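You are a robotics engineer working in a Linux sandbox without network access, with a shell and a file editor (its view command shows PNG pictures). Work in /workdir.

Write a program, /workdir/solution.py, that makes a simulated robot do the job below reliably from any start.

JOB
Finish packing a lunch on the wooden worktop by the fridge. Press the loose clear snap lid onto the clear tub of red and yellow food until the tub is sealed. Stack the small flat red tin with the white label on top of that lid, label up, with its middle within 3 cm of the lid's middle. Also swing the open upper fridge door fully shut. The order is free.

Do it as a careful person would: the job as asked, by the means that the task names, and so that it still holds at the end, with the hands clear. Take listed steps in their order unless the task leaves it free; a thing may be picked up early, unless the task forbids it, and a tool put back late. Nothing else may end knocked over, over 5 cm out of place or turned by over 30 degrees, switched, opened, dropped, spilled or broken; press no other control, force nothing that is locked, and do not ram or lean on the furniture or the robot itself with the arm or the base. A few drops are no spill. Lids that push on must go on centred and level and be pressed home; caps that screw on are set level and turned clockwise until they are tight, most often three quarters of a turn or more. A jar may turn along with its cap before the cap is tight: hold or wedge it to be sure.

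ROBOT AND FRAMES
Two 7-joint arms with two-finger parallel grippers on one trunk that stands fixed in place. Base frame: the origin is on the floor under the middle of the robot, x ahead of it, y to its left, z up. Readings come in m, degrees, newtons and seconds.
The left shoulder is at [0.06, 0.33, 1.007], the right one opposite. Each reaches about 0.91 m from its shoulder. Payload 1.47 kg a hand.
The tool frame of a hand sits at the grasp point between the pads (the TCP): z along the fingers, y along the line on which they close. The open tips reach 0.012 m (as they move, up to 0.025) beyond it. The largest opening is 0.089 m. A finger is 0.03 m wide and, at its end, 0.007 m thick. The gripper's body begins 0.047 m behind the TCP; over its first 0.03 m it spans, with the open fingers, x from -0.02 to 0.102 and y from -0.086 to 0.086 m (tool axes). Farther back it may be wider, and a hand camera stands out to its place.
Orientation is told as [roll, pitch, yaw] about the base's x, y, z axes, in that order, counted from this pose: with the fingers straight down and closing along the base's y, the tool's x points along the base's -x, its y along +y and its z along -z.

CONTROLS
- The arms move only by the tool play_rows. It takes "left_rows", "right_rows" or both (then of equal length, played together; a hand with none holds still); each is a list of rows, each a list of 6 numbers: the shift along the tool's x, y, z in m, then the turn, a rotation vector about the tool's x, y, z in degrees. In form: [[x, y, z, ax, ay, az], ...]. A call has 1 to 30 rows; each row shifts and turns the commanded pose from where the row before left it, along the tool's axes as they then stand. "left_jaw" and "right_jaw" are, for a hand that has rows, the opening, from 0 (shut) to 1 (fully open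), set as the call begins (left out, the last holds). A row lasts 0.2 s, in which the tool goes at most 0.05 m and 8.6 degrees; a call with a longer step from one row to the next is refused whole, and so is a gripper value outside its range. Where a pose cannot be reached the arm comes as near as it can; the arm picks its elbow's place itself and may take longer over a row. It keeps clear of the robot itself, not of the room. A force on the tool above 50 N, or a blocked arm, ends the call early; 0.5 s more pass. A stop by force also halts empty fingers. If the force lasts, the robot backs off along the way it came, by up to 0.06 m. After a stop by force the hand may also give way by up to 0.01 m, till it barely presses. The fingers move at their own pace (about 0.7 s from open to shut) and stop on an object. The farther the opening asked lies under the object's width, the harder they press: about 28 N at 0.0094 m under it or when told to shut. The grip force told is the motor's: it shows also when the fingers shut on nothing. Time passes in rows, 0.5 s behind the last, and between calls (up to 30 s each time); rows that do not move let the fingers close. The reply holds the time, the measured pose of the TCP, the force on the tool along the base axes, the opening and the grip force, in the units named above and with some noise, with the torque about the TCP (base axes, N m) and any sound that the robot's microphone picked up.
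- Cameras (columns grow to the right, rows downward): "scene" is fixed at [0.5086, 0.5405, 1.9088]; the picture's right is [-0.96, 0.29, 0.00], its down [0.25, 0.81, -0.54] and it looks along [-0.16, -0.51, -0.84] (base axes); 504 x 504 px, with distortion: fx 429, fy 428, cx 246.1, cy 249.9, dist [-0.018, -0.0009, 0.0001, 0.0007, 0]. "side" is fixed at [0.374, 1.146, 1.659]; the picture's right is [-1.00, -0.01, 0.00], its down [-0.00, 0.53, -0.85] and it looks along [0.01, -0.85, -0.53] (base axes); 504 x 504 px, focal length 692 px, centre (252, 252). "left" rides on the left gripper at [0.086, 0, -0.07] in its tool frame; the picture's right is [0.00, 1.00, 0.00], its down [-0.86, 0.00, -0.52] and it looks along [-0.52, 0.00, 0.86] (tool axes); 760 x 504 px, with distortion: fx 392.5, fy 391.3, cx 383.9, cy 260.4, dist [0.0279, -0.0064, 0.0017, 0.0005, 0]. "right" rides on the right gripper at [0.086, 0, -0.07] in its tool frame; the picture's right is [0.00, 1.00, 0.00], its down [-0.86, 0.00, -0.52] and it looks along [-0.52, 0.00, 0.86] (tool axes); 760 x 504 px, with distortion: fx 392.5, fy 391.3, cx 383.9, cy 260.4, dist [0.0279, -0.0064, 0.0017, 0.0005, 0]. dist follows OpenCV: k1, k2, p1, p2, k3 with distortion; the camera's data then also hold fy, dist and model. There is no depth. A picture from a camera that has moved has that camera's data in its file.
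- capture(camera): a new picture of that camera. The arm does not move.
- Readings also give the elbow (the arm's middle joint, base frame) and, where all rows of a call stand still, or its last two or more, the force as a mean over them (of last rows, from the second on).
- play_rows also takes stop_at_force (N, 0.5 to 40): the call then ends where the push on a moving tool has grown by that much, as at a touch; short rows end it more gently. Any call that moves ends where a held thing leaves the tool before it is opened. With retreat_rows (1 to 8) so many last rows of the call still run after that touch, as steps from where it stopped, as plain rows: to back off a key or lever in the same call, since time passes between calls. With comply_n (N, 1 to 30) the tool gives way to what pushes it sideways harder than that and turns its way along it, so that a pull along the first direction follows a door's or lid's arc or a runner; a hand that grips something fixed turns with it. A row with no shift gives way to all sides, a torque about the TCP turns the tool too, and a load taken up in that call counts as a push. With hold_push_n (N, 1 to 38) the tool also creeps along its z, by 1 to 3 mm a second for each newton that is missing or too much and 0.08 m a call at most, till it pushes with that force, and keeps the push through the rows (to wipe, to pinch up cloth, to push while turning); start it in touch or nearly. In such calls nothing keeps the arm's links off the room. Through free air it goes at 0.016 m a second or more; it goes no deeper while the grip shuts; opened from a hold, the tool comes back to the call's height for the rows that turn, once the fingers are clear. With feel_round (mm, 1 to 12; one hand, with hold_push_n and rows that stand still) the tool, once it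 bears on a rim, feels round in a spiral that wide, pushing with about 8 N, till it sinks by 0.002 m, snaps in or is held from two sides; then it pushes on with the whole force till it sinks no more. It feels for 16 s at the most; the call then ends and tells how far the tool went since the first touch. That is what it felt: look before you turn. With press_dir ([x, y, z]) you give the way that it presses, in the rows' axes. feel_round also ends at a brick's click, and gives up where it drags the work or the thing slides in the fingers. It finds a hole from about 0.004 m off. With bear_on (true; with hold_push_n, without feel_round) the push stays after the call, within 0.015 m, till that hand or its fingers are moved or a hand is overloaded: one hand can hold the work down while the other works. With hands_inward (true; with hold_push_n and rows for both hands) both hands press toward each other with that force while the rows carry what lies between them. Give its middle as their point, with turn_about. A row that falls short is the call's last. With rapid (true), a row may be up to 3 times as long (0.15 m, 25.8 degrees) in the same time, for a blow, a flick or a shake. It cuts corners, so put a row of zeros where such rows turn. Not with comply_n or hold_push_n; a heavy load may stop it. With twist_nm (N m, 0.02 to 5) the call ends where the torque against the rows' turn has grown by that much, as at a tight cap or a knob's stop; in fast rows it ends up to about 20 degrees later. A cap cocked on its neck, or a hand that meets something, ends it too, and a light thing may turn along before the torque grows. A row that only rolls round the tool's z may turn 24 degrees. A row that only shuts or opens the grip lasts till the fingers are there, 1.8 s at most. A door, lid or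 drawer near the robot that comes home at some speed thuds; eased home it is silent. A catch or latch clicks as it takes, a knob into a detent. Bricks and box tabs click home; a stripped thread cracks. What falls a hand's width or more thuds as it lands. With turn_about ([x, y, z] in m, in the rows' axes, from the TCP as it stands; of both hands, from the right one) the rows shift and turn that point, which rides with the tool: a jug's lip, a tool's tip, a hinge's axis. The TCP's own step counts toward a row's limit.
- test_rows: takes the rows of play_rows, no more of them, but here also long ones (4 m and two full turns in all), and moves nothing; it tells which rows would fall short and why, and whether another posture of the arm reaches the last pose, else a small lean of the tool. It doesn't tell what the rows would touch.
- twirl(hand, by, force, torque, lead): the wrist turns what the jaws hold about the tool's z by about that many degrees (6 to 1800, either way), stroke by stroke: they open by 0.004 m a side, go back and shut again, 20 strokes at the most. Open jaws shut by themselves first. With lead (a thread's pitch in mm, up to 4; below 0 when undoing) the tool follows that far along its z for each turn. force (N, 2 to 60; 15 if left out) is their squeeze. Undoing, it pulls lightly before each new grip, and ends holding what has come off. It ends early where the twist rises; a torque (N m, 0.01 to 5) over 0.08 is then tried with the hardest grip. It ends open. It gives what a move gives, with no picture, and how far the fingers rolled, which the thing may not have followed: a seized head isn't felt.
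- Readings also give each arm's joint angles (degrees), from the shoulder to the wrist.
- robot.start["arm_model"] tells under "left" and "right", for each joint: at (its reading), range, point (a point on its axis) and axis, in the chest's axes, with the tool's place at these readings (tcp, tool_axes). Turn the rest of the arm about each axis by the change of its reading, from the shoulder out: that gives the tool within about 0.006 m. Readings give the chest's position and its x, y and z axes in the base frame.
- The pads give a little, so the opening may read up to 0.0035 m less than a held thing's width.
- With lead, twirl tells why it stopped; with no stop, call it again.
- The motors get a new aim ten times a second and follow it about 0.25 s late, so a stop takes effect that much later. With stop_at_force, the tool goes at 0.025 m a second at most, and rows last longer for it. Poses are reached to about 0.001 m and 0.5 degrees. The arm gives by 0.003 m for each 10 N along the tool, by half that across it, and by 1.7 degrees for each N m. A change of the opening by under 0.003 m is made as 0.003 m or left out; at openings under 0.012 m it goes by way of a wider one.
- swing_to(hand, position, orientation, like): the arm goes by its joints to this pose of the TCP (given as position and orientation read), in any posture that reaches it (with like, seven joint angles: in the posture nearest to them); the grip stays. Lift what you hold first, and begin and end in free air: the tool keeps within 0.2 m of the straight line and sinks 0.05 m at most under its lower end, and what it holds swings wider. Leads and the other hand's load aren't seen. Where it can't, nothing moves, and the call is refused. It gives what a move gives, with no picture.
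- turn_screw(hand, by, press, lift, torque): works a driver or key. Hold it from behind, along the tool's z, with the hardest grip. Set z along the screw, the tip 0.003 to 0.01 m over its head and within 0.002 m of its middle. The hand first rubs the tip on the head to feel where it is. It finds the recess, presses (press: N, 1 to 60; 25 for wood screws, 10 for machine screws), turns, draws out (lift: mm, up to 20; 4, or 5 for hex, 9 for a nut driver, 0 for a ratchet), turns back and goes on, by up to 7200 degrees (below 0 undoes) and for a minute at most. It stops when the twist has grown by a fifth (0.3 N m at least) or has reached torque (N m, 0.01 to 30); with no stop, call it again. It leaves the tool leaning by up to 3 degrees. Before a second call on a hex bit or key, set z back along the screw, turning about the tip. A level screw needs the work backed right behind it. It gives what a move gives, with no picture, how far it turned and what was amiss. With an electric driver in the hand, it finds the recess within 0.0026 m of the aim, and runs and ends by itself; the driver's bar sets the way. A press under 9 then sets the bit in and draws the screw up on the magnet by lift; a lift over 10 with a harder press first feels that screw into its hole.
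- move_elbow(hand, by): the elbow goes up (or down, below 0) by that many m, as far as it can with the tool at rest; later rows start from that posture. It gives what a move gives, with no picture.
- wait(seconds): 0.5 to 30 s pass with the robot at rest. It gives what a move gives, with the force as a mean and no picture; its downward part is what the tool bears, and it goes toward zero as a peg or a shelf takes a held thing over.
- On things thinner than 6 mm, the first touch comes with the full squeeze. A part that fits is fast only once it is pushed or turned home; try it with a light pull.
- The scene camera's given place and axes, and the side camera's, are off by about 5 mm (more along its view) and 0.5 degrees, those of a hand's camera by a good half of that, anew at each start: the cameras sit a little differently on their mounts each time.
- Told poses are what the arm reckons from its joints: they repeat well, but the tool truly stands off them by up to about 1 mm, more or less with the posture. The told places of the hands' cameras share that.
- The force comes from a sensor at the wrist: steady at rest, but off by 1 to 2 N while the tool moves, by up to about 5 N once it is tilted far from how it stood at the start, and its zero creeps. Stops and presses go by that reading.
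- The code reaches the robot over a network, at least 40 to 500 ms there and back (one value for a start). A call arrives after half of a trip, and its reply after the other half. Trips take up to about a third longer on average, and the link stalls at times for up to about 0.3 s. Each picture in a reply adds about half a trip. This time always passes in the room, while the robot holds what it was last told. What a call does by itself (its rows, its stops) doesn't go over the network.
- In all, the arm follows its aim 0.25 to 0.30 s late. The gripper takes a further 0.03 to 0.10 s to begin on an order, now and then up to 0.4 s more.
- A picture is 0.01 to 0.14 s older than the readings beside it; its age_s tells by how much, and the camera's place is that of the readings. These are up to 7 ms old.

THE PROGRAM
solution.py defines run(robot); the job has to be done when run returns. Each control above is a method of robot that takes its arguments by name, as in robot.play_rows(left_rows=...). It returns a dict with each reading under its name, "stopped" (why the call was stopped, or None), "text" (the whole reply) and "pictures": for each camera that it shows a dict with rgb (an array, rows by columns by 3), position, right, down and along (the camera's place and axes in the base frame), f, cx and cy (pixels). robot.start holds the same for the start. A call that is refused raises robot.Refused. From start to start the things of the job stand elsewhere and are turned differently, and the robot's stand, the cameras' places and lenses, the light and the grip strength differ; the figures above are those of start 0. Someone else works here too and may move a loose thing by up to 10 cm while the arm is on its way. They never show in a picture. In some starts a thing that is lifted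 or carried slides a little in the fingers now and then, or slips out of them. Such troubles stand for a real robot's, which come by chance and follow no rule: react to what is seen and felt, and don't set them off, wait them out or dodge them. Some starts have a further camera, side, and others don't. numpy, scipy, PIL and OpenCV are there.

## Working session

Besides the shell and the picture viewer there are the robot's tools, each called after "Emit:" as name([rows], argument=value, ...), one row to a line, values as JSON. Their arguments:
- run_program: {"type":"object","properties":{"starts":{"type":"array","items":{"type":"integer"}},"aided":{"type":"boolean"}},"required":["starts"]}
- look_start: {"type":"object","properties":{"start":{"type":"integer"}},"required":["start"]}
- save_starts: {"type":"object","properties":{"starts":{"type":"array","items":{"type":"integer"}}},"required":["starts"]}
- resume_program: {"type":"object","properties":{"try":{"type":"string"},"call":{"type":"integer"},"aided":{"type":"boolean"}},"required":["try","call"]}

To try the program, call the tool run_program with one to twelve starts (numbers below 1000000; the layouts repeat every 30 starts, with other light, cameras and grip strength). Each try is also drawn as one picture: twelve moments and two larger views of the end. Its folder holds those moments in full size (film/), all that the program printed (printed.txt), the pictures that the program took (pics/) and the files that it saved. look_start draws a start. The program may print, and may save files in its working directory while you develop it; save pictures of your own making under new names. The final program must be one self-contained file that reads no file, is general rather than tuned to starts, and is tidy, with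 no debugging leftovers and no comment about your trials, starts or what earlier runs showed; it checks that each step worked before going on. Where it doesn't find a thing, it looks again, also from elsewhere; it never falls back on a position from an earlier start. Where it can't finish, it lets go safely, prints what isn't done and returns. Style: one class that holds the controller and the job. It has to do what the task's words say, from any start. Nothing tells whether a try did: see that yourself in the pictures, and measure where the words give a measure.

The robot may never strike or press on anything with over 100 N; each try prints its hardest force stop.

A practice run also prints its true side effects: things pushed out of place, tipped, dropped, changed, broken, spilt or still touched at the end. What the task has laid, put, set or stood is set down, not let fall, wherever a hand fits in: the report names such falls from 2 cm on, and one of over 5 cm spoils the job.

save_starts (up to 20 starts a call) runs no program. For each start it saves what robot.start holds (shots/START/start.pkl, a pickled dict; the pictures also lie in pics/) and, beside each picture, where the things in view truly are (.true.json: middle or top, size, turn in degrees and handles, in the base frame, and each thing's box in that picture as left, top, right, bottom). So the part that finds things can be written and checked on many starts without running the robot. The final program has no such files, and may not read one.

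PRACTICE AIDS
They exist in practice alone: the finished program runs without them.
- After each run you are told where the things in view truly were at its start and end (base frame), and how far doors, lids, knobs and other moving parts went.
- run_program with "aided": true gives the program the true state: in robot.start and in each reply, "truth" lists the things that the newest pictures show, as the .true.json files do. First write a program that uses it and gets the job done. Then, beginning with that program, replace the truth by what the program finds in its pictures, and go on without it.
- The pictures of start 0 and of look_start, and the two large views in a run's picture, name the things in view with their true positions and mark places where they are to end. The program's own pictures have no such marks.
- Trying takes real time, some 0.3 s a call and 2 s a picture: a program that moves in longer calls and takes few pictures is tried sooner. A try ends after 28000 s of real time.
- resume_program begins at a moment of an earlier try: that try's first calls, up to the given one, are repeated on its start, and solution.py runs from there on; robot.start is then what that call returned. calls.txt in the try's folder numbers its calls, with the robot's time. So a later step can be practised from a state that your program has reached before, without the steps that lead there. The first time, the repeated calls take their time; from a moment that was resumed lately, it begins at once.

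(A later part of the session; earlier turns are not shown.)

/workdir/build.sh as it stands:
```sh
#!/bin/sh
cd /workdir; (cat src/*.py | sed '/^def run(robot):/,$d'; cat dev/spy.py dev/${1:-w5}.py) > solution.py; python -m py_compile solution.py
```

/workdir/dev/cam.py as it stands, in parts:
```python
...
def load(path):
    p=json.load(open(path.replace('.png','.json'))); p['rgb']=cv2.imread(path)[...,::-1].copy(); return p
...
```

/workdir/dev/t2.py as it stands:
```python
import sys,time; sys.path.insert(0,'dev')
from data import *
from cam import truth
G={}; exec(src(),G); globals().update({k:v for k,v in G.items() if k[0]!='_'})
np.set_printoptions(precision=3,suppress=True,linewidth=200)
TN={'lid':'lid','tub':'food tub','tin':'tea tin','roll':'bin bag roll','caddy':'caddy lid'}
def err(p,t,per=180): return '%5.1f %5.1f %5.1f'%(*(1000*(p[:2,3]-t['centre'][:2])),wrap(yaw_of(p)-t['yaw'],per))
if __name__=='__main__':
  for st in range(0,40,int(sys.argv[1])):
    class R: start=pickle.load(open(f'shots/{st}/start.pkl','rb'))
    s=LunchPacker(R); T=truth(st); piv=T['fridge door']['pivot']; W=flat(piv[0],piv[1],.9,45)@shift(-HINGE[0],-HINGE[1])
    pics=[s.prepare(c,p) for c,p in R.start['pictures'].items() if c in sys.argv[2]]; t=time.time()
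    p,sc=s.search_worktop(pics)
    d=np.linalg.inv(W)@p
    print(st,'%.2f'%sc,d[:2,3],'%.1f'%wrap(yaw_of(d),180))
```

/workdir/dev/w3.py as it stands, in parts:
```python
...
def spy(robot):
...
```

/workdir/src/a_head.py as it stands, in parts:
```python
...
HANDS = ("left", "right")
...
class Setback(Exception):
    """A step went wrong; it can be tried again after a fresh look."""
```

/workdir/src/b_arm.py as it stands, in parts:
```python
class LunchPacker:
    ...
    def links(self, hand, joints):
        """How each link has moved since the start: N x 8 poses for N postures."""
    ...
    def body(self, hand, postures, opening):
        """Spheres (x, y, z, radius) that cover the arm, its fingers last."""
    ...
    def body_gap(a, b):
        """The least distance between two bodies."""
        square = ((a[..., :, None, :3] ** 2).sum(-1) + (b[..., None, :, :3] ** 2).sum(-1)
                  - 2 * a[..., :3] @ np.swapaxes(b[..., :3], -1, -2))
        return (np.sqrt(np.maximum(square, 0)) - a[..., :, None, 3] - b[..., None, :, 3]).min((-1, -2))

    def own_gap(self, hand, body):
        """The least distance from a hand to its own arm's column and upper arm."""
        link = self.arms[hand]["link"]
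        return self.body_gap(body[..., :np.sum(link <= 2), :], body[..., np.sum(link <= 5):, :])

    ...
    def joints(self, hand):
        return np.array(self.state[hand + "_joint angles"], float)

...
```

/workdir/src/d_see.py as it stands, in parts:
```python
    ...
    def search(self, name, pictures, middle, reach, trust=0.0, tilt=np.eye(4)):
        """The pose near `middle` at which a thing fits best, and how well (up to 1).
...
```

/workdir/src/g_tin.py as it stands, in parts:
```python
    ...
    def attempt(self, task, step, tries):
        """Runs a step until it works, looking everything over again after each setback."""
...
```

Emit:
run_program(starts=[180,181,182,183,184,185,186,187,188,189,190,191], aided=true)

```text
start 180: the program ran to its end; ended at 201 s after 126 calls; force stops 0; side effects: none; picture: runs/046_start180/film.png
truly, at the start (base frame, m): fridge door middle [0.669, -0.622, 1.262], turned to 35.0 degrees (shut 0.0, open 112.0); food tub middle [0.486, 0.165, 0.927], turned -132.0 degrees; tea tin middle [0.55, 0.073, 0.913], turned 70.0 degrees; lid middle [0.332, 0.332, 0.905], turned 45.0 degrees; caddy lid middle [0.732, 0.152, 0.968], turned 45.0 degrees; bin bag roll middle [0.605, 0.293, 0.922], turned 135.0 degrees; tea bag caddy middle [0.732, 0.152, 0.931], turned 45.0 degrees
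truly, at the end (base frame, m): fridge door middle [0.755, -0.471, 1.262], turned to 0.0 degrees (shut 0.0, open 112.0); food tub middle [0.485, 0.163, 0.927], turned -133.0 degrees; tea tin middle [0.486, 0.163, 0.97], turned 70.0 degrees; lid middle [0.485, 0.163, 0.952], turned 47.0 degrees; bin bag roll middle [0.605, 0.293, 0.922], turned 135.0 degrees
truly, parts that move: fridge door turns from 0 (shut) to 112 (open) degrees: 35 at the start, -0 to 35 on the way, 0 at the end

start 181: the program ran to its end; ended at 251 s after 126 calls; force stops 0; side effects: none; picture: runs/046_start181/film.png
truly, at the start (base frame, m): fridge door middle [0.704, -0.657, 1.262], turned to 35.0 degrees (shut 0.0, open 112.0); food tub middle [0.498, 0.137, 0.927], turned 105.0 degrees; tea tin middle [0.697, 0.056, 0.913], turned 13.0 degrees; lid middle [0.368, 0.297, 0.905], turned 45.0 degrees
truly, at the end (base frame, m): fridge door middle [0.791, -0.506, 1.262], turned to 0.0 degrees (shut 0.0, open 112.0); food tub middle [0.499, 0.136, 0.927], turned 105.0 degrees; tea tin middle [0.499, 0.135, 0.97], turned 13.0 degrees; lid middle [0.499, 0.136, 0.952], turned 104.0 degrees; bin bag roll middle [0.661, 0.329, 0.922], turned 135.0 degrees
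truly, parts that move: fridge door turns from 0 (shut) to 112 (open) degrees: 35 at the start, -0 to 35 on the way, 0 at the end

start 182: the program ran to its end; ended at 238 s after 127 calls; force stops 0; side effects: none; picture: runs/046_start182/film.png
truly, at the start (base frame, m): fridge door middle [0.669, -0.622, 1.262], turned to 35.0 degrees (shut 0.0, open 112.0); food tub middle [0.5, 0.21, 0.927], turned 167.0 degrees; tea tin middle [0.567, 0.015, 0.913], turned -165.0 degrees; lid middle [0.332, 0.332, 0.905], turned 45.0 degrees
truly, at the end (base frame, m): fridge door middle [0.755, -0.471, 1.262], turned to 0.0 degrees (shut 0.0, open 112.0); food tub middle [0.502, 0.21, 0.927], turned 167.0 degrees; tea tin middle [0.501, 0.208, 0.97], turned -165.0 degrees; lid middle [0.502, 0.21, 0.952], turned -13.0 degrees; bin bag roll middle [0.672, 0.361, 0.922], turned 135.0 degrees
truly, parts that move: fridge door turns from 0 (shut) to 112 (open) degrees: 35 at the start, -0 to 35 on the way, 0 at the end; minute timer knob turns from 0 (shut) to 300 (open) degrees: 0 at the start, 0 to 0 on the way, 0 at the end; warming drawer knob turns from 0 (shut) to 80 (open) degrees: -0 at the start, -0 to -0 on the way, -0 at the end

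start 183: the program ran to its end; ended at 312 s after 188 calls; force stops 0; side effects: none; picture: runs/046_start183/film.png
truly, at the start (base frame, m): fridge door middle [0.634, -0.587, 1.262], turned to 35.0 degrees (shut 0.0, open 112.0); food tub middle [0.473, 0.319, 0.927], turned -136.0 degrees; tea tin middle [0.588, 0.229, 0.913], turned 178.0 degrees; lid middle [0.297, 0.368, 0.905], turned 45.0 degrees; caddy lid middle [0.697, 0.279, 0.968], turned 45.0 degrees; bin bag roll middle [0.569, 0.421, 0.922], turned 135.0 degrees; tea bag caddy middle [0.697, 0.279, 0.931], turned 45.0 degrees
truly, at the end (base frame, m): fridge door middle [0.72, -0.436, 1.262], turned to -0.0 degrees (shut 0.0, open 112.0); food tub middle [0.415, 0.246, 0.927], turned -136.0 degrees; tea tin middle [0.415, 0.246, 0.97], turned 178.0 degrees; lid middle [0.415, 0.246, 0.952], turned 44.0 degrees; bin bag roll middle [0.569, 0.421, 0.922], turned 135.0 degrees; caddy lid middle [0.697, 0.279, 0.968], turned 45.0 degrees; tea bag caddy middle [0.697, 0.279, 0.931], turned 45.0 degrees
truly, parts that move: fridge door turns from 0 (shut) to 112 (open) degrees: 35 at the start, -0 to 35 on the way, -0 at the end; warming drawer knob turns from 0 (shut) to 80 (open) degrees: -0 at the start, -0 to -0 on the way, -0 at the end; contact grill lid turns from 0 (shut) to 98 (open) degrees: -0 at the start, -0 to -0 on the way, -0 at the end; minute timer knob turns from 0 (shut) to 300 (open) degrees: 0 at the start, 0 to 0 on the way, 0 at the end

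start 184: the program ran to its end; ended at 336 s after 192 calls; force stops 1, the hardest at 50 N; side effects: none; picture: runs/046_start184/film.png
truly, at the start (base frame, m): fridge door middle [0.634, -0.587, 1.262], turned to 35.0 degrees (shut 0.0, open 112.0); food tub middle [0.46, 0.239, 0.927], turned 124.0 degrees; tea tin middle [0.607, 0.129, 0.913], turned -45.0 degrees; lid middle [0.297, 0.368, 0.905], turned 45.0 degrees
truly, at the end (base frame, m): fridge door middle [0.72, -0.436, 1.262], turned to 0.0 degrees (shut 0.0, open 112.0); food tub middle [0.459, 0.241, 0.927], turned 124.0 degrees; tea tin middle [0.46, 0.242, 0.97], turned -45.0 degrees; lid middle [0.459, 0.241, 0.952], turned 124.0 degrees; bin bag roll middle [0.586, 0.345, 0.922], turned 135.0 degrees; utensil unit top drawer middle [0.469, 0.381, 0.767], slid to 0.0 (shut 0.0, open 0.384); caddy lid middle [0.713, 0.203, 0.968], turned 45.0 degrees; tea bag caddy middle [0.713, 0.203, 0.931], turned 45.0 degrees
truly, parts that move: fridge door turns from 0 (shut) to 112 (open) degrees: 35 at the start, -0 to 35.8 on the way, 0 at the end; utensil unit top drawer slides from 0 (shut) to 384 (open) mm: 0 at the start, 0 to 0 on the way, 0 at the end; minute timer knob turns from 0 (shut) to 300 (open) degrees: 0 at the start, 0 to 0 on the way, 0 at the end; utensil unit middle drawer slides from 0 (shut) to 384 (open) mm: 0 at the start, 0 to 0 on the way, 0 at the end; contact grill lid turns from 0 (shut) to 98 (open) degrees: -0 at the start, -0 to -0 on the way, -0 at the end
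Setback (shut the fridge door): the right arm met something on its way

start 185: the program crashed; ended at 66 s after 31 calls; force stops 0; side effects: kettle base was pushed out of place; picture: runs/046_start185/film.png
truly, at the start (base frame, m): fridge door middle [0.634, -0.587, 1.262], turned to 35.0 degrees (shut 0.0, open 112.0); food tub middle [0.461, 0.25, 0.927], turned 101.0 degrees; tea tin middle [0.653, 0.213, 0.913], turned -47.0 degrees; lid middle [0.297, 0.368, 0.905], turned 45.0 degrees; bin bag roll middle [0.633, 0.392, 0.922], turned 135.0 degrees
truly, at the end (base frame, m): fridge door middle [0.634, -0.587, 1.262], turned to 35.0 degrees (shut 0.0, open 112.0); food tub middle [0.461, 0.25, 0.927], turned 101.0 degrees; tea tin middle [0.653, 0.213, 0.913], turned -47.0 degrees; lid middle [0.297, 0.368, 0.905], turned 45.0 degrees; kettle switch middle [-0.205, -0.601, 0.938], turned to 0.0 degrees (shut 0.0, open 14.0); kettle lid middle [-0.282, -0.679, 1.115], turned to -0.0 degrees (shut 0.0, open 82.0); kettle middle [-0.29, -0.653, 1.014], turned 107.0 degrees; bin bag roll middle [0.633, 0.392, 0.922], turned 135.0 degrees; kettle base middle [-0.28, -0.68, 0.911], turned 105.0 degrees; utensil unit top drawer middle [0.469, 0.381, 0.767], slid to 0.0 (shut 0.0, open 0.384); mini oven door middle [-0.499, -0.224, 1.062], turned to 0.0 degrees (shut 0.0, open 86.0)
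truly, parts that move: fridge door turns from 0 (shut) to 112 (open) degrees: 35 at the start, 35 to 35 on the way, 35 at the end; utensil unit top drawer slides from 0 (shut) to 384 (open) mm: 0 at the start, 0 to 0 on the way, 0 at the end; kettle lid turns from 0 (shut) to 82 (open) degrees: -0 at the start, -0 to -0 on the way, -0 at the end; mini oven door turns from 0 (shut) to 86 (open) degrees: 0 at the start, 0 to 0 on the way, 0 at the end; kettle switch turns from 0 (shut) to 14 (open) degrees: 0 at the start, 0 to 0 on the way, 0 at the end
Setback (shut the fridge door): the right arm met something on its way
Setback (shut the fridge door): the right arm met something on its way
NOT DONE (shut the fridge door): the right arm met something on its way
Setback (seal the tub): the right arm met something on its way
Setback (seal the tub): the right arm met something on its way
Setback (seal the tub): the right arm met something on its way
Setback (seal the tub): the right arm met something on its way
Setback (seal the tub): the right arm met something on its way
Setback (seal the tub): the right arm met something on its way
NOT DONE (seal the tub): the right arm met something on its way
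NOT DONE (stack the tin): the tub is not sealed
Traceback (most recent call last):
  File "solution.py", line 1446, in run
    try: s.run()
         ~~~~~^^
  File "solution.py", line 1394, in run
    self.park(hand)
    ~~~~~~~~~^^^^^^
  File "solution.py", line 939, in park
    self.travel(hand, *[tool_pose([shoulder[0] + ahead, shoulder[1] + aside * LID_SIDE[hand], 1.17, 0, 0, side])
    ~~~~~~~~~~~^^^^^^^^^^^^^^^^^^^^^^^^^^^^^^^^^^^^^^^^^^^^^^^^^^^^^^^^^^^^^^^^^^^^^^^^^^^^^^^^^^^^^^^^^^^^^^^^^
  File "solution.py", line 481, in travel
    self.swing(hand, posture)
    ~~~~~~~~~~^^^^^^^^^^^^^^^
  File "solution.py", line 466, in swing
    raise Setback(f"the {hand} arm met something on its way")
<run_path>.Setback: the right arm met something on its way

start 186: the program ran to its end; ended at 325 s after 177 calls; force stops 0; side effects: none; picture: runs/046_start186/film.png
truly, at the start (base frame, m): fridge door middle [0.669, -0.622, 1.262], turned to 35.0 degrees (shut 0.0, open 112.0); food tub middle [0.489, 0.239, 0.927], turned -149.0 degrees; tea tin middle [0.588, -0.014, 0.913], turned 121.0 degrees; lid middle [0.332, 0.332, 0.905], turned 45.0 degrees
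truly, at the end (base frame, m): fridge door middle [0.755, -0.471, 1.262], turned to 0.0 degrees (shut 0.0, open 112.0); food tub middle [0.526, 0.197, 0.927], turned -148.0 degrees; tea tin middle [0.525, 0.196, 0.97], turned 120.0 degrees; lid middle [0.526, 0.197, 0.952], turned 32.0 degrees; bin bag roll middle [0.603, 0.387, 0.922], turned 135.0 degrees; utensil unit top drawer middle [0.505, 0.346, 0.767], slid to 0.0 (shut 0.0, open 0.384); caddy lid middle [0.73, 0.246, 0.968], turned 45.0 degrees
truly, parts that move: fridge door turns from 0 (shut) to 112 (open) degrees: 35 at the start, -0 to 35 on the way, 0 at the end; utensil unit top drawer slides from 0 (shut) to 384 (open) mm: 0 at the start, 0 to 0 on the way, 0 at the end; minute timer knob turns from 0 (shut) to 300 (open) degrees: 0 at the start, 0 to 0 on the way, 0 at the end; contact grill dial turns from 0 (shut) to 160 (open) degrees: 0 at the start, 0 to 0 on the way, 0 at the end; warming drawer knob turns from 0 (shut) to 80 (open) degrees: -0 at the start, -0 to -0 on the way, -0 at the end; utensil unit middle drawer slides from 0 (shut) to 384 (open) mm: 0 at the start, 0 to 0 on the way, 0 at the end; contact grill lid turns from 0 (shut) to 98 (open) degrees: -0 at the start, -0 to -0 on the way, -0 at the end; grill knob turns from 0 (shut) to 160 (open) degrees: -0 at the start, -0 to -0 on the way, -0 at the end

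start 187: the program ran to its end; ended at 214 s after 131 calls; force stops 0; side effects: none; picture: runs/046_start187/film.png
truly, at the start (base frame, m): fridge door middle [0.669, -0.622, 1.262], turned to 35.0 degrees (shut 0.0, open 112.0); food tub middle [0.453, 0.199, 0.927], turned -53.0 degrees; tea tin middle [0.602, 0.094, 0.913], turned -101.0 degrees; lid middle [0.332, 0.332, 0.905], turned 45.0 degrees
truly, at the end (base frame, m): fridge door middle [0.755, -0.471, 1.262], turned to 0.0 degrees (shut 0.0, open 112.0); food tub middle [0.454, 0.197, 0.927], turned -53.0 degrees; tea tin middle [0.455, 0.197, 0.97], turned -101.0 degrees; lid middle [0.454, 0.197, 0.952], turned 127.0 degrees; bin bag roll middle [0.63, 0.36, 0.922], turned 135.0 degrees
truly, parts that move: fridge door turns from 0 (shut) to 112 (open) degrees: 35 at the start, -0 to 35 on the way, 0 at the end

start 188: the program ran to its end; ended at 226 s after 128 calls; force stops 0; side effects: none; picture: runs/046_start188/film.png
truly, at the start (base frame, m): fridge door middle [0.704, -0.657, 1.262], turned to 35.0 degrees (shut 0.0, open 112.0); food tub middle [0.537, 0.201, 0.927], turned 107.0 degrees; tea tin middle [0.617, -0.053, 0.913], turned -7.0 degrees; lid middle [0.368, 0.297, 0.905], turned 45.0 degrees
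truly, at the end (base frame, m): fridge door middle [0.791, -0.506, 1.262], turned to 0.0 degrees (shut 0.0, open 112.0); food tub middle [0.538, 0.201, 0.927], turned 107.0 degrees; tea tin middle [0.538, 0.2, 0.97], turned -8.0 degrees; lid middle [0.538, 0.201, 0.952], turned 106.0 degrees; bin bag roll middle [0.654, 0.271, 0.922], turned 135.0 degrees; utensil unit top drawer middle [0.54, 0.311, 0.767], slid to 0.0 (shut 0.0, open 0.384); minute timer knob middle [0.528, 0.639, 0.889], turned to 0.0 degrees (shut 0.0, open 300.0)
truly, parts that move: fridge door turns from 0 (shut) to 112 (open) degrees: 35 at the start, -0 to 35 on the way, 0 at the end; utensil unit top drawer slides from 0 (shut) to 384 (open) mm: 0 at the start, 0 to 0 on the way, 0 at the end; minute timer knob turns from 0 (shut) to 300 (open) degrees: 0 at the start, 0 to 0 on the way, 0 at the end; utensil unit middle drawer slides from 0 (shut) to 384 (open) mm: 0 at the start, 0 to 0 on the way, 0 at the end

start 189: the program ran to its end; ended at 205 s after 127 calls; force stops 0; side effects: none; picture: runs/046_start189/film.png
truly, at the start (base frame, m): fridge door middle [0.669, -0.622, 1.262], turned to 35.0 degrees (shut 0.0, open 112.0); food tub middle [0.477, 0.204, 0.927], turned 112.0 degrees; tea tin middle [0.608, 0.008, 0.913], turned 163.0 degrees; lid middle [0.332, 0.332, 0.905], turned 45.0 degrees; bin bag roll middle [0.619, 0.308, 0.922], turned 135.0 degrees; caddy lid middle [0.746, 0.166, 0.968], turned 45.0 degrees
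truly, at the end (base frame, m): fridge door middle [0.755, -0.471, 1.262], turned to 0.0 degrees (shut 0.0, open 112.0); food tub middle [0.478, 0.204, 0.927], turned 112.0 degrees; tea tin middle [0.479, 0.203, 0.97], turned 163.0 degrees; lid middle [0.478, 0.204, 0.952], turned 112.0 degrees; bin bag roll middle [0.619, 0.308, 0.922], turned 135.0 degrees
truly, parts that move: fridge door turns from 0 (shut) to 112 (open) degrees: 35 at the start, -0 to 35 on the way, 0 at the end

start 190: the program ran to its end; ended at 302 s after 170 calls; force stops 0; side effects: none; picture: runs/046_start190/film.png
truly, at the start (base frame, m): fridge door middle [0.669, -0.622, 1.262], turned to 35.0 degrees (shut 0.0, open 112.0); food tub middle [0.515, 0.24, 0.927], turned 119.0 degrees; tea tin middle [0.653, 0.112, 0.913], turned -8.0 degrees; lid middle [0.332, 0.332, 0.905], turned 45.0 degrees
truly, at the end (base frame, m): fridge door middle [0.755, -0.471, 1.262], turned to 0.0 degrees (shut 0.0, open 112.0); food tub middle [0.516, 0.24, 0.927], turned 119.0 degrees; tea tin middle [0.515, 0.239, 0.97], turned -8.0 degrees; lid middle [0.516, 0.24, 0.952], turned 119.0 degrees; bin bag roll middle [0.677, 0.366, 0.922], turned 135.0 degrees; utensil unit top drawer middle [0.505, 0.346, 0.767], slid to 0.0 (shut 0.0, open 0.384)
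truly, parts that move: fridge door turns from 0 (shut) to 112 (open) degrees: 35 at the start, -0 to 35 on the way, 0 at the end; utensil unit top drawer slides from 0 (shut) to 384 (open) mm: 0 at the start, 0 to 0 on the way, 0 at the end; tea cupboard door turns from 0 (shut) to 88 (open) degrees: 0 at the start, 0 to 0 on the way, 0 at the end; mug cupboard door turns from 0 (shut) to 88 (open) degrees: 0 at the start, 0 to 0 on the way, 0 at the end; minute timer knob turns from 0 (shut) to 300 (open) degrees: 0 at the start, 0 to 0 on the way, 0 at the end; contact grill dial turns from 0 (shut) to 160 (open) degrees: 0 at the start, 0 to 0 on the way, 0 at the end; utensil unit middle drawer slides from 0 (shut) to 384 (open) mm: 0 at the start, 0 to 0 on the way, 0 at the end; warming drawer knob turns from 0 (shut) to 80 (open) degrees: 0 at the start, 0 to 0 on the way, 0 at the end

start 191: the program ran to its end; ended at 333 s after 200 calls; force stops 0; side effects: none; picture: runs/046_start191/film.png
truly, at the start (base frame, m): fridge door middle [0.669, -0.693, 1.262], turned to 35.0 degrees (shut 0.0, open 112.0); food tub middle [0.525, 0.124, 0.927], turned -150.0 degrees; tea tin middle [0.635, -0.068, 0.913], turned 8.0 degrees; lid middle [0.332, 0.262, 0.905], turned 45.0 degrees
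truly, at the end (base frame, m): fridge door middle [0.755, -0.542, 1.262], turned to 0.0 degrees (shut 0.0, open 112.0); food tub middle [0.472, 0.206, 0.927], turned -151.0 degrees; tea tin middle [0.472, 0.204, 0.97], turned 8.0 degrees; lid middle [0.472, 0.206, 0.952], turned 29.0 degrees; bin bag roll middle [0.62, 0.3, 0.922], turned 135.0 degrees
truly, parts that move: fridge door turns from 0 (shut) to 112 (open) degrees: 35 at the start, -0 to 35 on the way, 0 at the end; minute timer knob turns from 0 (shut) to 300 (open) degrees: 0 at the start, 0 to 0 on the way, 0 at the end; warming drawer knob turns from 0 (shut) to 80 (open) degrees: 0 at the start, 0 to 0 on the way, 0 at the end
Setback (shut the fridge door): no way leads round the door
```

```bash
cd /workdir; for s in 184 185 191; do echo == $s; python - <<P
import pickle,numpy as np
d=pickle.load(open('runs/046_start$s/data.pkl','rb'))['start']; print(d['right_position'],d['right_joint angles'],d['right_elbow'],d['left_position'])
P
sed -n '/# see_door/,$p' runs/046_start$s/log.txt | grep -v '#  *\(search\|refine\)\|capture' | head -16 | sed 's/attempt>//' | cut -c1-230; done
```

```text
== 184
[0.3431, -0.1881, 1.1758] [65.4, -30.9, -24.8, 107.3, -12.4, 101.1, -138.6] [0.0342, -0.4391, 1.2831] [0.3133, 0.0667, 1.2314]
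   # see_door 35.0
12 t25 shut_door>set_jaw>move play_rows  r [0.343, -0.1881, 1.1758] F[-0.2, 0.0, 0.2] o0.0000   
13 t28 shut_door>travel>swing swing_to  r [0.2027, -0.223, 1.2439] F[-0.1, -0.5, 0.2] o0.0000   dq 2
14 shut_door>travel>swing swing_to REFUSED it found no way there; nothing moved
15 t30 shut_door>travel>swing swing_to  r [0.1574, -0.2285, 1.2767] F[-0.2, -0.2, 0.2] o0.0000   dq 2
16 t32 shut_door>travel>swing swing_to  r [0.1541, -0.3485, 1.3018] F[-0.1, -0.2, 0.3] o0.0000   dq 1
17 t34 shut_door>travel>swing swing_to  r [0.0599, -0.3852, 1.3255] F[-0.2, -0.2, 0.1] o0.0000   dq 26
18 t38 shut_door>travel>swing swing_to  r [-0.0014, -0.2996, 1.3431] F[-0.2, 0.1, 0.0] o0.0000   dq 116
19 t40 shut_door>travel>swing swing_to  r [0.1978, -0.2531, 1.2719] F[-0.6, -0.1, 0.3] o0.0000   dq 1
20 t41 shut_door>travel>swing swing_to  r [0.3519, -0.3626, 1.1991] F[-0.1, 0.0, 0.4] o0.0000   dq 1
21 t42 shut_door>travel>swing swing_to  r [0.3586, -0.3751, 1.1978] F[-3.7, 0.9, 1.8] o0.0000 stopped (right hand): the force on the tool passed its limit at 50 N (the readings are from after the stop); the commanded pose is now t
22 t44 survey>park>travel>swing swing_to  r [0.3598, -0.3296, 1.1702] F[-0.2, 0.0, 0.1] o0.0000   dq 1
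23 t46 survey>look>travel>swing swing_to  l [0.3381, 0.0991, 1.1758] F[-0.8, 0.9, 0.0] o0.0000   dq 0
24 t49 survey>look>travel>swing swing_to  l [0.3857, 0.1703, 1.1866] F[-0.4, 0.5, 0.2] o0.0000   dq 1
25 t52 survey>look>travel>swing swing_to  l [0.4167, 0.2562, 1.1978] F[-0.7, 0.1, 0.0] o0.0000   dq 1
27 t54 survey>look>travel>swing swing_to  l [0.4888, 0.2778, 1.2025] F[-0.6, 0.1, 0.4] o0.0000   dq 2
== 185
[0.3434, -0.1895, 1.1441] [63.7, -33.1, -24.4, 114.3, -12.9, 96.2, -138.5] [0.0261, -0.4471, 1.2788] [0.3674, 0.1348, 1.1733]
   # see_door 35.0
12 t25 shut_door>set_jaw>move play_rows  r [0.3433, -0.1895, 1.1441] F[0.0, 0.1, 0.1] o0.0000   
13 t28 shut_door>travel>swing swing_to  r [0.2028, -0.2269, 1.2217] F[0.1, 0.0, 0.3] o0.0000   dq 0
14 shut_door>travel>swing swing_to REFUSED it found no way there; nothing moved
15 t31 shut_door>travel>swing swing_to  r [0.1597, -0.2288, 1.2631] F[0.0, 1.0, -0.4] o0.0000   dq 3
16 t32 shut_door>travel>swing swing_to  r [0.1595, -0.3481, 1.2905] F[-0.1, 0.4, 0.4] o0.0000   dq 0
17 t34 shut_door>travel>swing swing_to  r [0.0656, -0.3909, 1.3183] F[0.2, 0.1, 0.5] o0.0000   dq 26
18 t39 shut_door>travel>swing swing_to  r [-0.0029, -0.3076, 1.3403] F[0.2, 0.6, 0.6] o0.0000   dq 128
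19 t41 shut_door>travel>swing swing_to  r [-0.1678, -0.2546, 1.1832] F[0.2, 0.8, 0.4] o0.0000 stopped (right hand): the arm was blocked; the commanded pose is now the measured one  dq 4
20 t43 survey>park>travel>swing swing_to  r [-0.1658, -0.2665, 1.1709] F[0.6, 0.5, 0.5] o0.0000 stopped (right hand): the arm was blocked; the commanded pose is now the measured one  dq 28
21 t45 survey>park>travel>swing swing_to  r [-0.1649, -0.271, 1.1681] F[0.7, 1.5, 0.5] o0.0000 stopped (right hand): the arm was blocked; the commanded pose is now the measured one  dq 33
22 t47 survey>park>travel>swing swing_to  r [-0.1523, -0.2823, 1.1358] F[0.1, 1.3, 0.4] o0.0000 stopped (right hand): the arm was blocked (hand on something outside); the commanded pose is now the measured one  dq 25
23 t49 survey>park>travel>swing swing_to  r [-0.1538, -0.283, 1.1353] F[0.0, 1.0, 0.4] o0.0000 stopped (right hand): the arm was blocked (hand on something outside); the commanded pose is now the measured one  dq 27
24 t51 survey>park>travel>swing swing_to  r [-0.1551, -0.2841, 1.1297] F[0.1, 1.0, 0.2] o0.0000 stopped (right hand): the arm was blocked; the commanded pose is now the measured one  dq 27
25 t54 survey>park>travel>swing swing_to  r [-0.1545, -0.2855, 1.1308] F[0.2, 0.7, 0.4] o0.0000 stopped (right hand): the arm was blocked; the commanded pose is now the measured one  dq 48
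26 t56 survey>park>travel>swing swing_to  r [-0.1492, -0.2929, 1.1262] F[0.4, 1.1, 0.5] o0.0000 stopped (right hand): the arm was blocked; the commanded pose is now the measured one  dq 30
== 191
[0.4169, -0.4563, 1.2227] [-85.7, -20.7, 47.7, 85.8, 16.0, 107.8, 145.1] [0.0932, -0.2572, 1.2939] [0.32, 0.0221, 1.2213]
   # see_door 34.75
12 t27 shut_door>set_jaw>move play_rows  r [0.4169, -0.4563, 1.2227] F[0.0, 0.1, 0.1] o0.0000   
13 t29 shut_door>travel>swing swing_to  r [0.331, -0.345, 1.2877] F[1.8, 0.7, -1.0] o0.0000   dq 1
14 shut_door>travel>swing swing_to REFUSED it found no way there; nothing moved
15 shut_door>travel>swing swing_to REFUSED it found no way there; nothing moved
16 t32 survey>park>travel>swing swing_to  r [0.3385, -0.3365, 1.2467] F[1.2, 0.4, -0.6] o0.0000   dq 1
17 t34 survey>park>travel>swing swing_to  r [0.3443, -0.3356, 1.2091] F[0.4, 0.5, -0.3] o0.0000   dq 3
18 t36 survey>park>travel>swing swing_to  r [0.3601, -0.3303, 1.1698] F[0.2, 0.0, 0.3] o0.0000   dq 1
19 t39 survey>look>travel>swing swing_to  l [0.374, -0.007, 1.1736] F[0.4, 1.0, 1.2] o0.0000   dq 1
20 t41 survey>look>travel>swing swing_to  l [0.421, 0.0649, 1.1846] F[0.2, 0.7, 1.0] o0.0000   dq 0
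21 t44 survey>look>travel>swing swing_to  l [0.4516, 0.1507, 1.1984] F[0.0, -0.1, 0.3] o0.0000   dq 7
23 t46 survey>look>travel>swing swing_to  l [0.5229, 0.1725, 1.2036] F[0.3, 0.9, 0.7] o0.0000   dq 9
25 t48 survey>look>travel>swing swing_to  l [0.498, 0.1743, 1.1991] F[-0.2, 0.5, -0.1] o0.0000   dq 2
26 t50 survey>look>travel>swing swing_to  l [0.4779, 0.1774, 1.2043] F[-0.3, 1.2, 0.0] o0.0000   dq 6
29 t62 shut_door>see_door><genexpr>>look>travel>swing swing_to  l [0.317, -0.0577, 1.1629] F[0.9, 1.6, 2.1] o0.0000   dq 1
   # see_door 34.5
```

View /workdir/runs/046_start185/film.png

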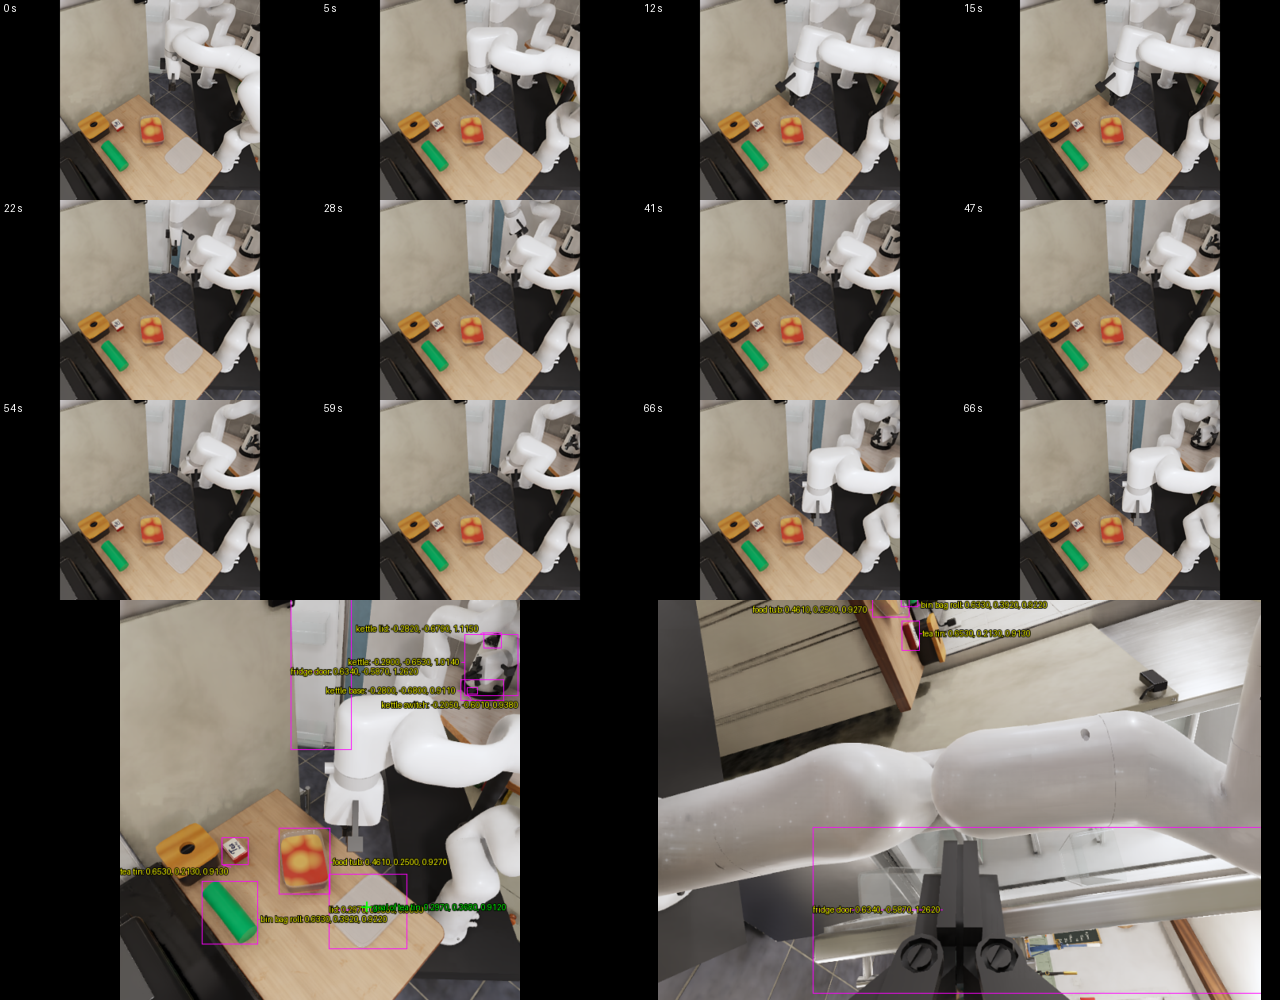

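```bash
cd /workdir; python - <<'P'
import glob,re,collections
tot=collections.Counter(); big=collections.defaultdict(list)
for f in sorted(glob.glob('runs/0[234]*/log.txt')):
    run=f.split('/')[1]
    if run<'028': continue
    for l in open(f):
        if 'swing_to' not in l: continue
        who=re.search(r'(\S+)>travel',l); who=who.group(1).split('>')[-1] if who else '?'
        tot[who]+=1
        if 'REFUSED' in l: big[who].append(run[1:3]+'_'+run[-3:]+':R'); continue
        dq=int(l.split('dq')[-1])
        if dq>=12: big[who].append('%s_%s:%s%d'%(run[1:3],run[-3:],re.search(r' ([lr]) \[',l).group(1),dq))
for k in tot: print(k,tot[k],len(big[k]),' '.join(big[k])[:1500]); print()
P
python - <<'P'
import pickle,numpy as np
d=pickle.load(open('/workdir/runs/046_start185/data.pkl','rb'))['start']; m=d['arm_model']['right']; print(m['range']); print(np.round(m['point'],3).tolist())
P
```

```text
look 3291 201 28_121:l18 28_123:l17 29_127:R 29_127:R 29_127:R 29_127:R 29_127:l179 29_127:R 29_127:R 29_127:R 29_127:R 29_127:R 29_127:R 29_127:R 29_127:R 29_127:R 29_127:R 29_127:R 29_127:R 29_127:R 29_127:R 29_127:R 29_127:R 29_127:R 29_127:R 29_127:R 29_127:R 29_127:R 29_127:R 29_127:R 29_127:R 29_127:R 29_127:R 29_127:R 29_127:R 29_127:R 29_127:R 29_127:R 29_127:R 29_127:R 29_127:R 29_127:l90 29_127:R 29_127:R 29_127:R 29_127:R 29_127:R 29_127:R 29_127:R 29_127:R 29_127:R 29_127:R 29_127:l208 29_127:R 29_127:R 29_127:R 29_127:R 29_127:R 29_127:R 29_127:R 29_127:R 29_127:R 29_127:R 29_127:R 29_127:R 29_127:R 29_127:R 29_127:R 29_127:R 29_127:R 29_127:R 29_127:R 29_127:R 29_127:R 29_127:R 29_127:R 29_127:R 29_127:R 29_127:R 29_127:R 29_127:R 29_127:R 29_127:R 29_127:R 29_127:R 29_127:R 29_127:R 29_127:R 29_127:R 29_127:R 29_127:R 29_127:R 29_127:R 29_127:R 29_127:R 29_127:R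 29_127:R 29_127:R 29_127:R 29_127:R 29_127:R 29_127:R 29_127:R 29_127:R 29_127:R 29_127:R 29_127:R 29_127:R 29_127:R 29_127:R 29_127:R 29_127:l26 29_127:R 29_127:R 29_127:R 29_127:R 29_127:R 29_127:R 29_127:R 29_127:R 29_127:R 29_127:R 29_127:R 29_127:R 29_127:R 29_127:R 29_127:R 29_127:R 29_127:R 29_127:R 29_127:R 29_127:R 29_127:R 29_127:R 29_127:R 29_127:R 29_127:R 29_127:R 29_127:R 29_127:R 29_127:l151 29_127:R 29_127:R 29_127:R 29_127:R 29_127:R 29_127:R 29_127:R 29_127:R 29_127:R 29_127:R 29_127:R 29_127:R 29_127:R 29_127:R 29_127:R 29_127:R 29_127:R 29_127:R 29_127:R 29_127:R 29_127:R 29_127:R 29_127:R 29_127:

shut_door 273 20 28_121:r21 28_123:r26 29_129:r12 35_135:r138 35_135:R 38_149:r12 41_156:r13 42_156:r14 42_173:r21 43_173:r20 46_184:R 46_184:r26 46_184:r116 46_184:r34 46_184:r75 46_185:R 46_185:r26 46_185:r128 46_191:R 46_191:R

park 1032 12 42_173:R 46_185:r28 46_185:r33 46_185:r25 46_185:r27 46_185:r27 46_185:r48 46_185:r30 46_185:r38 46_185:R 46_185:r13 46_185:r28

carry_lid 535 5 38_146:r16 41_158:l12 41_166:r16 42_156:r12 42_173:r15

press_lid 23 0 

take_tin 58 1 38_139:l12

point_at_lid 84 2 35_133:l12 35_133:l14

point_at 186 4 42_170:l13 44_158:l12 44_170:l14 44_175:l12

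[[-175.0, 175.0], [-116.0, 118.0], [-175.0, 175.0], [-3.0, 181.0], [-175.0, 175.0], [-95.0, 178.0], [-175.0, 175.0]]
[[0.06, -0.33, 0.0], [0.06, -0.33, 0.0], [-0.011, -0.473, 0.246], [0.026, -0.447, 0.272], [0.287, -0.24, 0.384], [0.287, -0.24, 0.384], [0.344, -0.19, 0.287]]
```

```bash
cd /workdir; python - <<'P'
import glob,re,collections
out=[]
for f in sorted(glob.glob('runs/0[34]*/log.txt')+glob.glob('runs/028*/log.txt')):
    run=f.split('/')[1]
    if 'start127' in run: continue
    for l in open(f):
        if 'swing_to' not in l or '>look>travel' not in l: continue
        w='door' if 'see_door' in l else 'surv' if 'survey' in l else 'meas'
        if 'REFUSED' in l: out.append(run[1:3]+'_'+run[-3:]+':R'+w); continue
        dq=int(l.split('dq')[-1])
        if dq>=16: out.append('%s_%s:%d%s'%(run[1:3],run[-3:],dq,w))
print(*out)
P
grep -h 'REFUSED' runs/0[234]*/log.txt | sed 's/.*REFUSED//' | sort | uniq -c; grep -n -B3 -A3 'dq 138' runs/035_start135/log.txt | cut -c1-160; ls dev; grep -l swing_to dev/*.py
```

```text
28_121:18meas 28_123:17meas 35_133:22meas 35_137:18meas 38_140:24meas 38_140:19meas 41_158:16meas 41_161:23meas 42_161:23meas 42_161:23meas 42_170:23meas 44_170:22meas 46_191:23meas
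    171  it found no way there; nothing moved
24-14 attempt>shut_door>see_door><genexpr>>look>capture left food tub [0.444, 0.318, 0.927] -138.0 t0 [0.9, 0.953] tea tin [0.612, 0.112, 0.913] -134.0 t0 [0.9,
25-   # see_door 32.27777777777778
26-15 t32 attempt>shut_door>set_jaw>move play_rows  r [0.3594, -0.3298, 1.17] F[0.3, 0.0, 0.3] o0.0000   
27:16 t36 attempt>shut_door>travel>swing swing_to  r [0.2138, -0.3198, 1.3578] F[0.7, 1.6, -0.1] o0.0000   dq 138
28-17 attempt>shut_door>travel>swing swing_to REFUSED it found no way there; nothing moved
29-18 t40 attempt>shut_door>travel>swing swing_to  r [0.1524, -0.376, 1.3737] F[0.8, 1.6, -0.1] o0.0000   dq 1
30-19 t42 attempt>shut_door>travel>swing swing_to  r [0.2413, -0.5413, 1.3493] F[0.5, 1.6, -0.1] o0.0000   dq 5
body.py
cam.py
chk.py
data.py
e1.py
e2.py
e3.py
e4.py
e5.py
e6.py
e7.py
e8.py
e9.py
ed.py
ev.sh
kin.py
lg.sh
lib.py
mkres.py
mont.py
ov.py
rep.py
show.py
spy.py
summ.py
t1.py
t10.py
t11.py
t12.py
t13.py
t14.py
t15.py
t16.py
t17.py
t18.py
t19.py
t2.py
t20.py
t21.py
t22.py
t23.py
t24.py
t25.py
t26.py
t27.py
t28.py
t29.py
t2b.py
t3.py
t30.py
t31.py
t32.py
t33.py
t34.py
t35.py
t36.py
t37.py
t38.py
t39.py
t4.py
t40.py
t41.py
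t5.py
t6.py
t7.py
t8.py
t9.py
w1.py
w10.py
w11.py
w12.py
w2.py
w3.py
w4.py
w5.py
w6.py
w7.py
w8.py
w9.py
dev/lib.py
dev/spy.py
dev/w12.py
dev/w2.py
dev/w3.py
```

```bash
cd /workdir; cat > dev/w12.py <<'P'
def run(robot):
    r,s=spy(robot); rec=[]
    old=s.call
    def call(control,**a):
        if control!='swing_to': return old(control,**a)
        h=a['hand']; e=dict(hand=h,q0=s.joints(h),like=np.array(a['like']),other=s.joints(HANDS[h=='left']),worktop=s.worktop,door=s.door_angle,q1=None,stopped=None); rec.append(e)
        v=old(control,**a); e.update(q1=s.joints(h),stopped=v)
        return v
    s.call=call
    oldm=s.move
    def move(paths,**k):
        if k.get('stride')==0.015 and 'right' in paths: raise Setback('arrived')
        return oldm(paths,**k)
    s.move=move
    try: s.attempt('door',s.shut_door,1)
    finally: pickle.dump(dict(start=dict(robot.start),log=r.log,truth=r.T,rec=rec),open('data.pkl','wb'))
P
./build.sh w12; cat > dev/t42.py <<'P'
from t2 import *
import glob
np.set_printoptions(precision=0)
for f in sorted(glob.glob('runs/'+sys.argv[1]+'/data.pkl')):
    d=pickle.load(open(f,'rb')); print(f)
    class R: start=d['start']
    s=LunchPacker(R)
    for r in d['rec']:
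        if r['hand']!='right': continue
        way=np.linspace(r['q0'],r['like'],15); b=s.body('right',way,0); o=s.body('left',r['other'],0); own=s.own_gap('right',b); oth=s.body_gap(b,o)
        T=(s.links('right',way)[:,7]@s.arms['right']['tool'])[:,:3,3]; line=np.linspace(T[0],T[-1],50); off=np.linalg.norm(T[:,None]-line,axis=2).min(1).max()
        print(' ',r['like'],'REFUSED' if r['q1'] is None else 'dq %s'%(r['q1']-r['like']) if np.abs(r['q1']-r['like']).max()>6 else 'ok','own %.0f/%.0f other %.0f/%.0f off %.0f sink %.0f'%tuple(1000*np.array([own.min(),own[-1],oth.min(),oth[-1],off,min(T[0,2],T[-1,2])-T[:,2].min()])),(T[-1]*1000),r['stopped'] and 'STOP' or '')
P
```

```text
(no output)
```

Emit:
run_program(starts=[184,185,191,135,123,121], aided=true)

```text
start 184: the program ran to its end; ended at 38 s after 18 calls; force stops 0; side effects: none; picture: runs/047_start184/film.png
truly, at the start (base frame, m): fridge door middle [0.634, -0.587, 1.262], turned to 35.0 degrees (shut 0.0, open 112.0); food tub middle [0.46, 0.239, 0.927], turned 124.0 degrees; tea tin middle [0.607, 0.129, 0.913], turned -45.0 degrees; lid middle [0.297, 0.368, 0.905], turned 45.0 degrees
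truly, at the end (base frame, m): fridge door middle [0.634, -0.587, 1.262], turned to 35.0 degrees (shut 0.0, open 112.0); food tub middle [0.46, 0.239, 0.927], turned 124.0 degrees; tea tin middle [0.607, 0.129, 0.913], turned -45.0 degrees; lid middle [0.297, 0.368, 0.905], turned 45.0 degrees; kettle lid middle [-0.326, -0.559, 1.115], turned to -0.0 degrees (shut 0.0, open 82.0); kettle switch middle [-0.294, -0.453, 0.938], turned to 0.0 degrees (shut 0.0, open 14.0); kettle middle [-0.346, -0.538, 1.014], turned 135.0 degrees
truly, parts that move: fridge door turns from 0 (shut) to 112 (open) degrees: 35 at the start, 35 to 35 on the way, 35 at the end; utensil unit top drawer slides from 0 (shut) to 384 (open) mm: 0 at the start, 0 to 0 on the way, 0 at the end; kettle lid turns from 0 (shut) to 82 (open) degrees: -0 at the start, -0 to -0 on the way, -0 at the end; kettle switch turns from 0 (shut) to 14 (open) degrees: 0 at the start, 0 to 0 on the way, 0 at the end
NOT DONE (door): the right arm met something on its way

start 185: the program ran to its end; ended at 38 s after 18 calls; force stops 0; side effects: none; picture: runs/047_start185/film.png
truly, at the start (base frame, m): fridge door middle [0.634, -0.587, 1.262], turned to 35.0 degrees (shut 0.0, open 112.0); food tub middle [0.461, 0.25, 0.927], turned 101.0 degrees; tea tin middle [0.653, 0.213, 0.913], turned -47.0 degrees; lid middle [0.297, 0.368, 0.905], turned 45.0 degrees; bin bag roll middle [0.633, 0.392, 0.922], turned 135.0 degrees
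truly, at the end (base frame, m): fridge door middle [0.634, -0.587, 1.262], turned to 35.0 degrees (shut 0.0, open 112.0); food tub middle [0.461, 0.25, 0.927], turned 101.0 degrees; tea tin middle [0.653, 0.213, 0.913], turned -47.0 degrees; lid middle [0.297, 0.368, 0.905], turned 45.0 degrees; kettle lid middle [-0.326, -0.559, 1.115], turned to -0.0 degrees (shut 0.0, open 82.0); kettle switch middle [-0.294, -0.453, 0.938], turned to 0.0 degrees (shut 0.0, open 14.0); kettle middle [-0.346, -0.538, 1.014], turned 135.0 degrees
truly, parts that move: fridge door turns from 0 (shut) to 112 (open) degrees: 35 at the start, 35 to 35 on the way, 35 at the end; utensil unit top drawer slides from 0 (shut) to 384 (open) mm: 0 at the start, 0 to 0 on the way, 0 at the end; kettle lid turns from 0 (shut) to 82 (open) degrees: -0 at the start, -0 to -0 on the way, -0 at the end; kettle switch turns from 0 (shut) to 14 (open) degrees: 0 at the start, 0 to 0 on the way, 0 at the end
NOT DONE (door): the right arm met something on its way

start 191: the program ran to its end; ended at 29 s after 15 calls; force stops 0; side effects: none; picture: runs/047_start191/film.png
truly, at the start (base frame, m): fridge door middle [0.669, -0.693, 1.262], turned to 35.0 degrees (shut 0.0, open 112.0); food tub middle [0.525, 0.124, 0.927], turned -150.0 degrees; tea tin middle [0.635, -0.068, 0.913], turned 8.0 degrees; lid middle [0.332, 0.262, 0.905], turned 45.0 degrees
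truly, at the end (base frame, m): fridge door middle [0.669, -0.693, 1.262], turned to 35.0 degrees (shut 0.0, open 112.0); food tub middle [0.525, 0.124, 0.927], turned -150.0 degrees; tea tin middle [0.635, -0.068, 0.913], turned 8.0 degrees; lid middle [0.332, 0.262, 0.905], turned 45.0 degrees
truly, parts that move: fridge door turns from 0 (shut) to 112 (open) degrees: 35 at the start, 35 to 35 on the way, 35 at the end
NOT DONE (door): no way leads round the door

start 135: the program ran to its end; ended at 37 s after 17 calls; force stops 0; side effects: none; picture: runs/047_start135/film.png
truly, at the start (base frame, m): fridge door middle [0.634, -0.587, 1.262], turned to 35.0 degrees (shut 0.0, open 112.0); food tub middle [0.444, 0.318, 0.927], turned -138.0 degrees; tea tin middle [0.612, 0.112, 0.913], turned -134.0 degrees; lid middle [0.297, 0.368, 0.905], turned 45.0 degrees; caddy lid middle [0.692, 0.284, 0.968], turned 45.0 degrees
truly, at the end (base frame, m): fridge door middle [0.634, -0.587, 1.262], turned to 35.0 degrees (shut 0.0, open 112.0); food tub middle [0.444, 0.318, 0.927], turned -138.0 degrees; tea tin middle [0.612, 0.112, 0.913], turned -134.0 degrees; lid middle [0.297, 0.368, 0.905], turned 45.0 degrees
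truly, parts that move: fridge door turns from 0 (shut) to 112 (open) degrees: 35 at the start, 35 to 35 on the way, 35 at the end; utensil unit top drawer slides from 0 (shut) to 384 (open) mm: 0 at the start, 0 to 0 on the way, 0 at the end
NOT DONE (door): arrived

start 123: the program ran to its end; ended at 38 s after 19 calls; force stops 0; side effects: none; picture: runs/047_start123/film.png
truly, at the start (base frame, m): fridge door middle [0.634, -0.587, 1.262], turned to 35.0 degrees (shut 0.0, open 112.0); food tub middle [0.473, 0.319, 0.927], turned -136.0 degrees; tea tin middle [0.588, 0.229, 0.913], turned 178.0 degrees; lid middle [0.297, 0.368, 0.905], turned 45.0 degrees; caddy lid middle [0.697, 0.279, 0.968], turned 45.0 degrees
truly, at the end (base frame, m): fridge door middle [0.634, -0.587, 1.262], turned to 35.0 degrees (shut 0.0, open 112.0); food tub middle [0.473, 0.319, 0.927], turned -136.0 degrees; tea tin middle [0.588, 0.229, 0.913], turned 178.0 degrees; lid middle [0.297, 0.368, 0.905], turned 45.0 degrees
truly, parts that move: fridge door turns from 0 (shut) to 112 (open) degrees: 35 at the start, 35 to 35 on the way, 35 at the end; utensil unit top drawer slides from 0 (shut) to 384 (open) mm: 0 at the start, 0 to 0 on the way, 0 at the end
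NOT DONE (door): arrived

start 121: the program ran to its end; ended at 34 s after 15 calls; force stops 0; side effects: none; picture: runs/047_start121/film.png
truly, at the start (base frame, m): fridge door middle [0.704, -0.657, 1.262], turned to 35.0 degrees (shut 0.0, open 112.0); food tub middle [0.498, 0.137, 0.927], turned 105.0 degrees; tea tin middle [0.697, 0.056, 0.913], turned 13.0 degrees; lid middle [0.368, 0.297, 0.905], turned 45.0 degrees; bin bag roll middle [0.661, 0.329, 0.922], turned 135.0 degrees
truly, at the end (base frame, m): fridge door middle [0.704, -0.657, 1.262], turned to 35.0 degrees (shut 0.0, open 112.0); food tub middle [0.498, 0.137, 0.927], turned 105.0 degrees; tea tin middle [0.697, 0.056, 0.913], turned 13.0 degrees; lid middle [0.368, 0.297, 0.905], turned 45.0 degrees
truly, parts that move: fridge door turns from 0 (shut) to 112 (open) degrees: 35 at the start, 35 to 35 on the way, 35 at the end; utensil unit top drawer slides from 0 (shut) to 384 (open) mm: 0 at the start, 0 to 0 on the way, 0 at the end
NOT DONE (door): arrived
```

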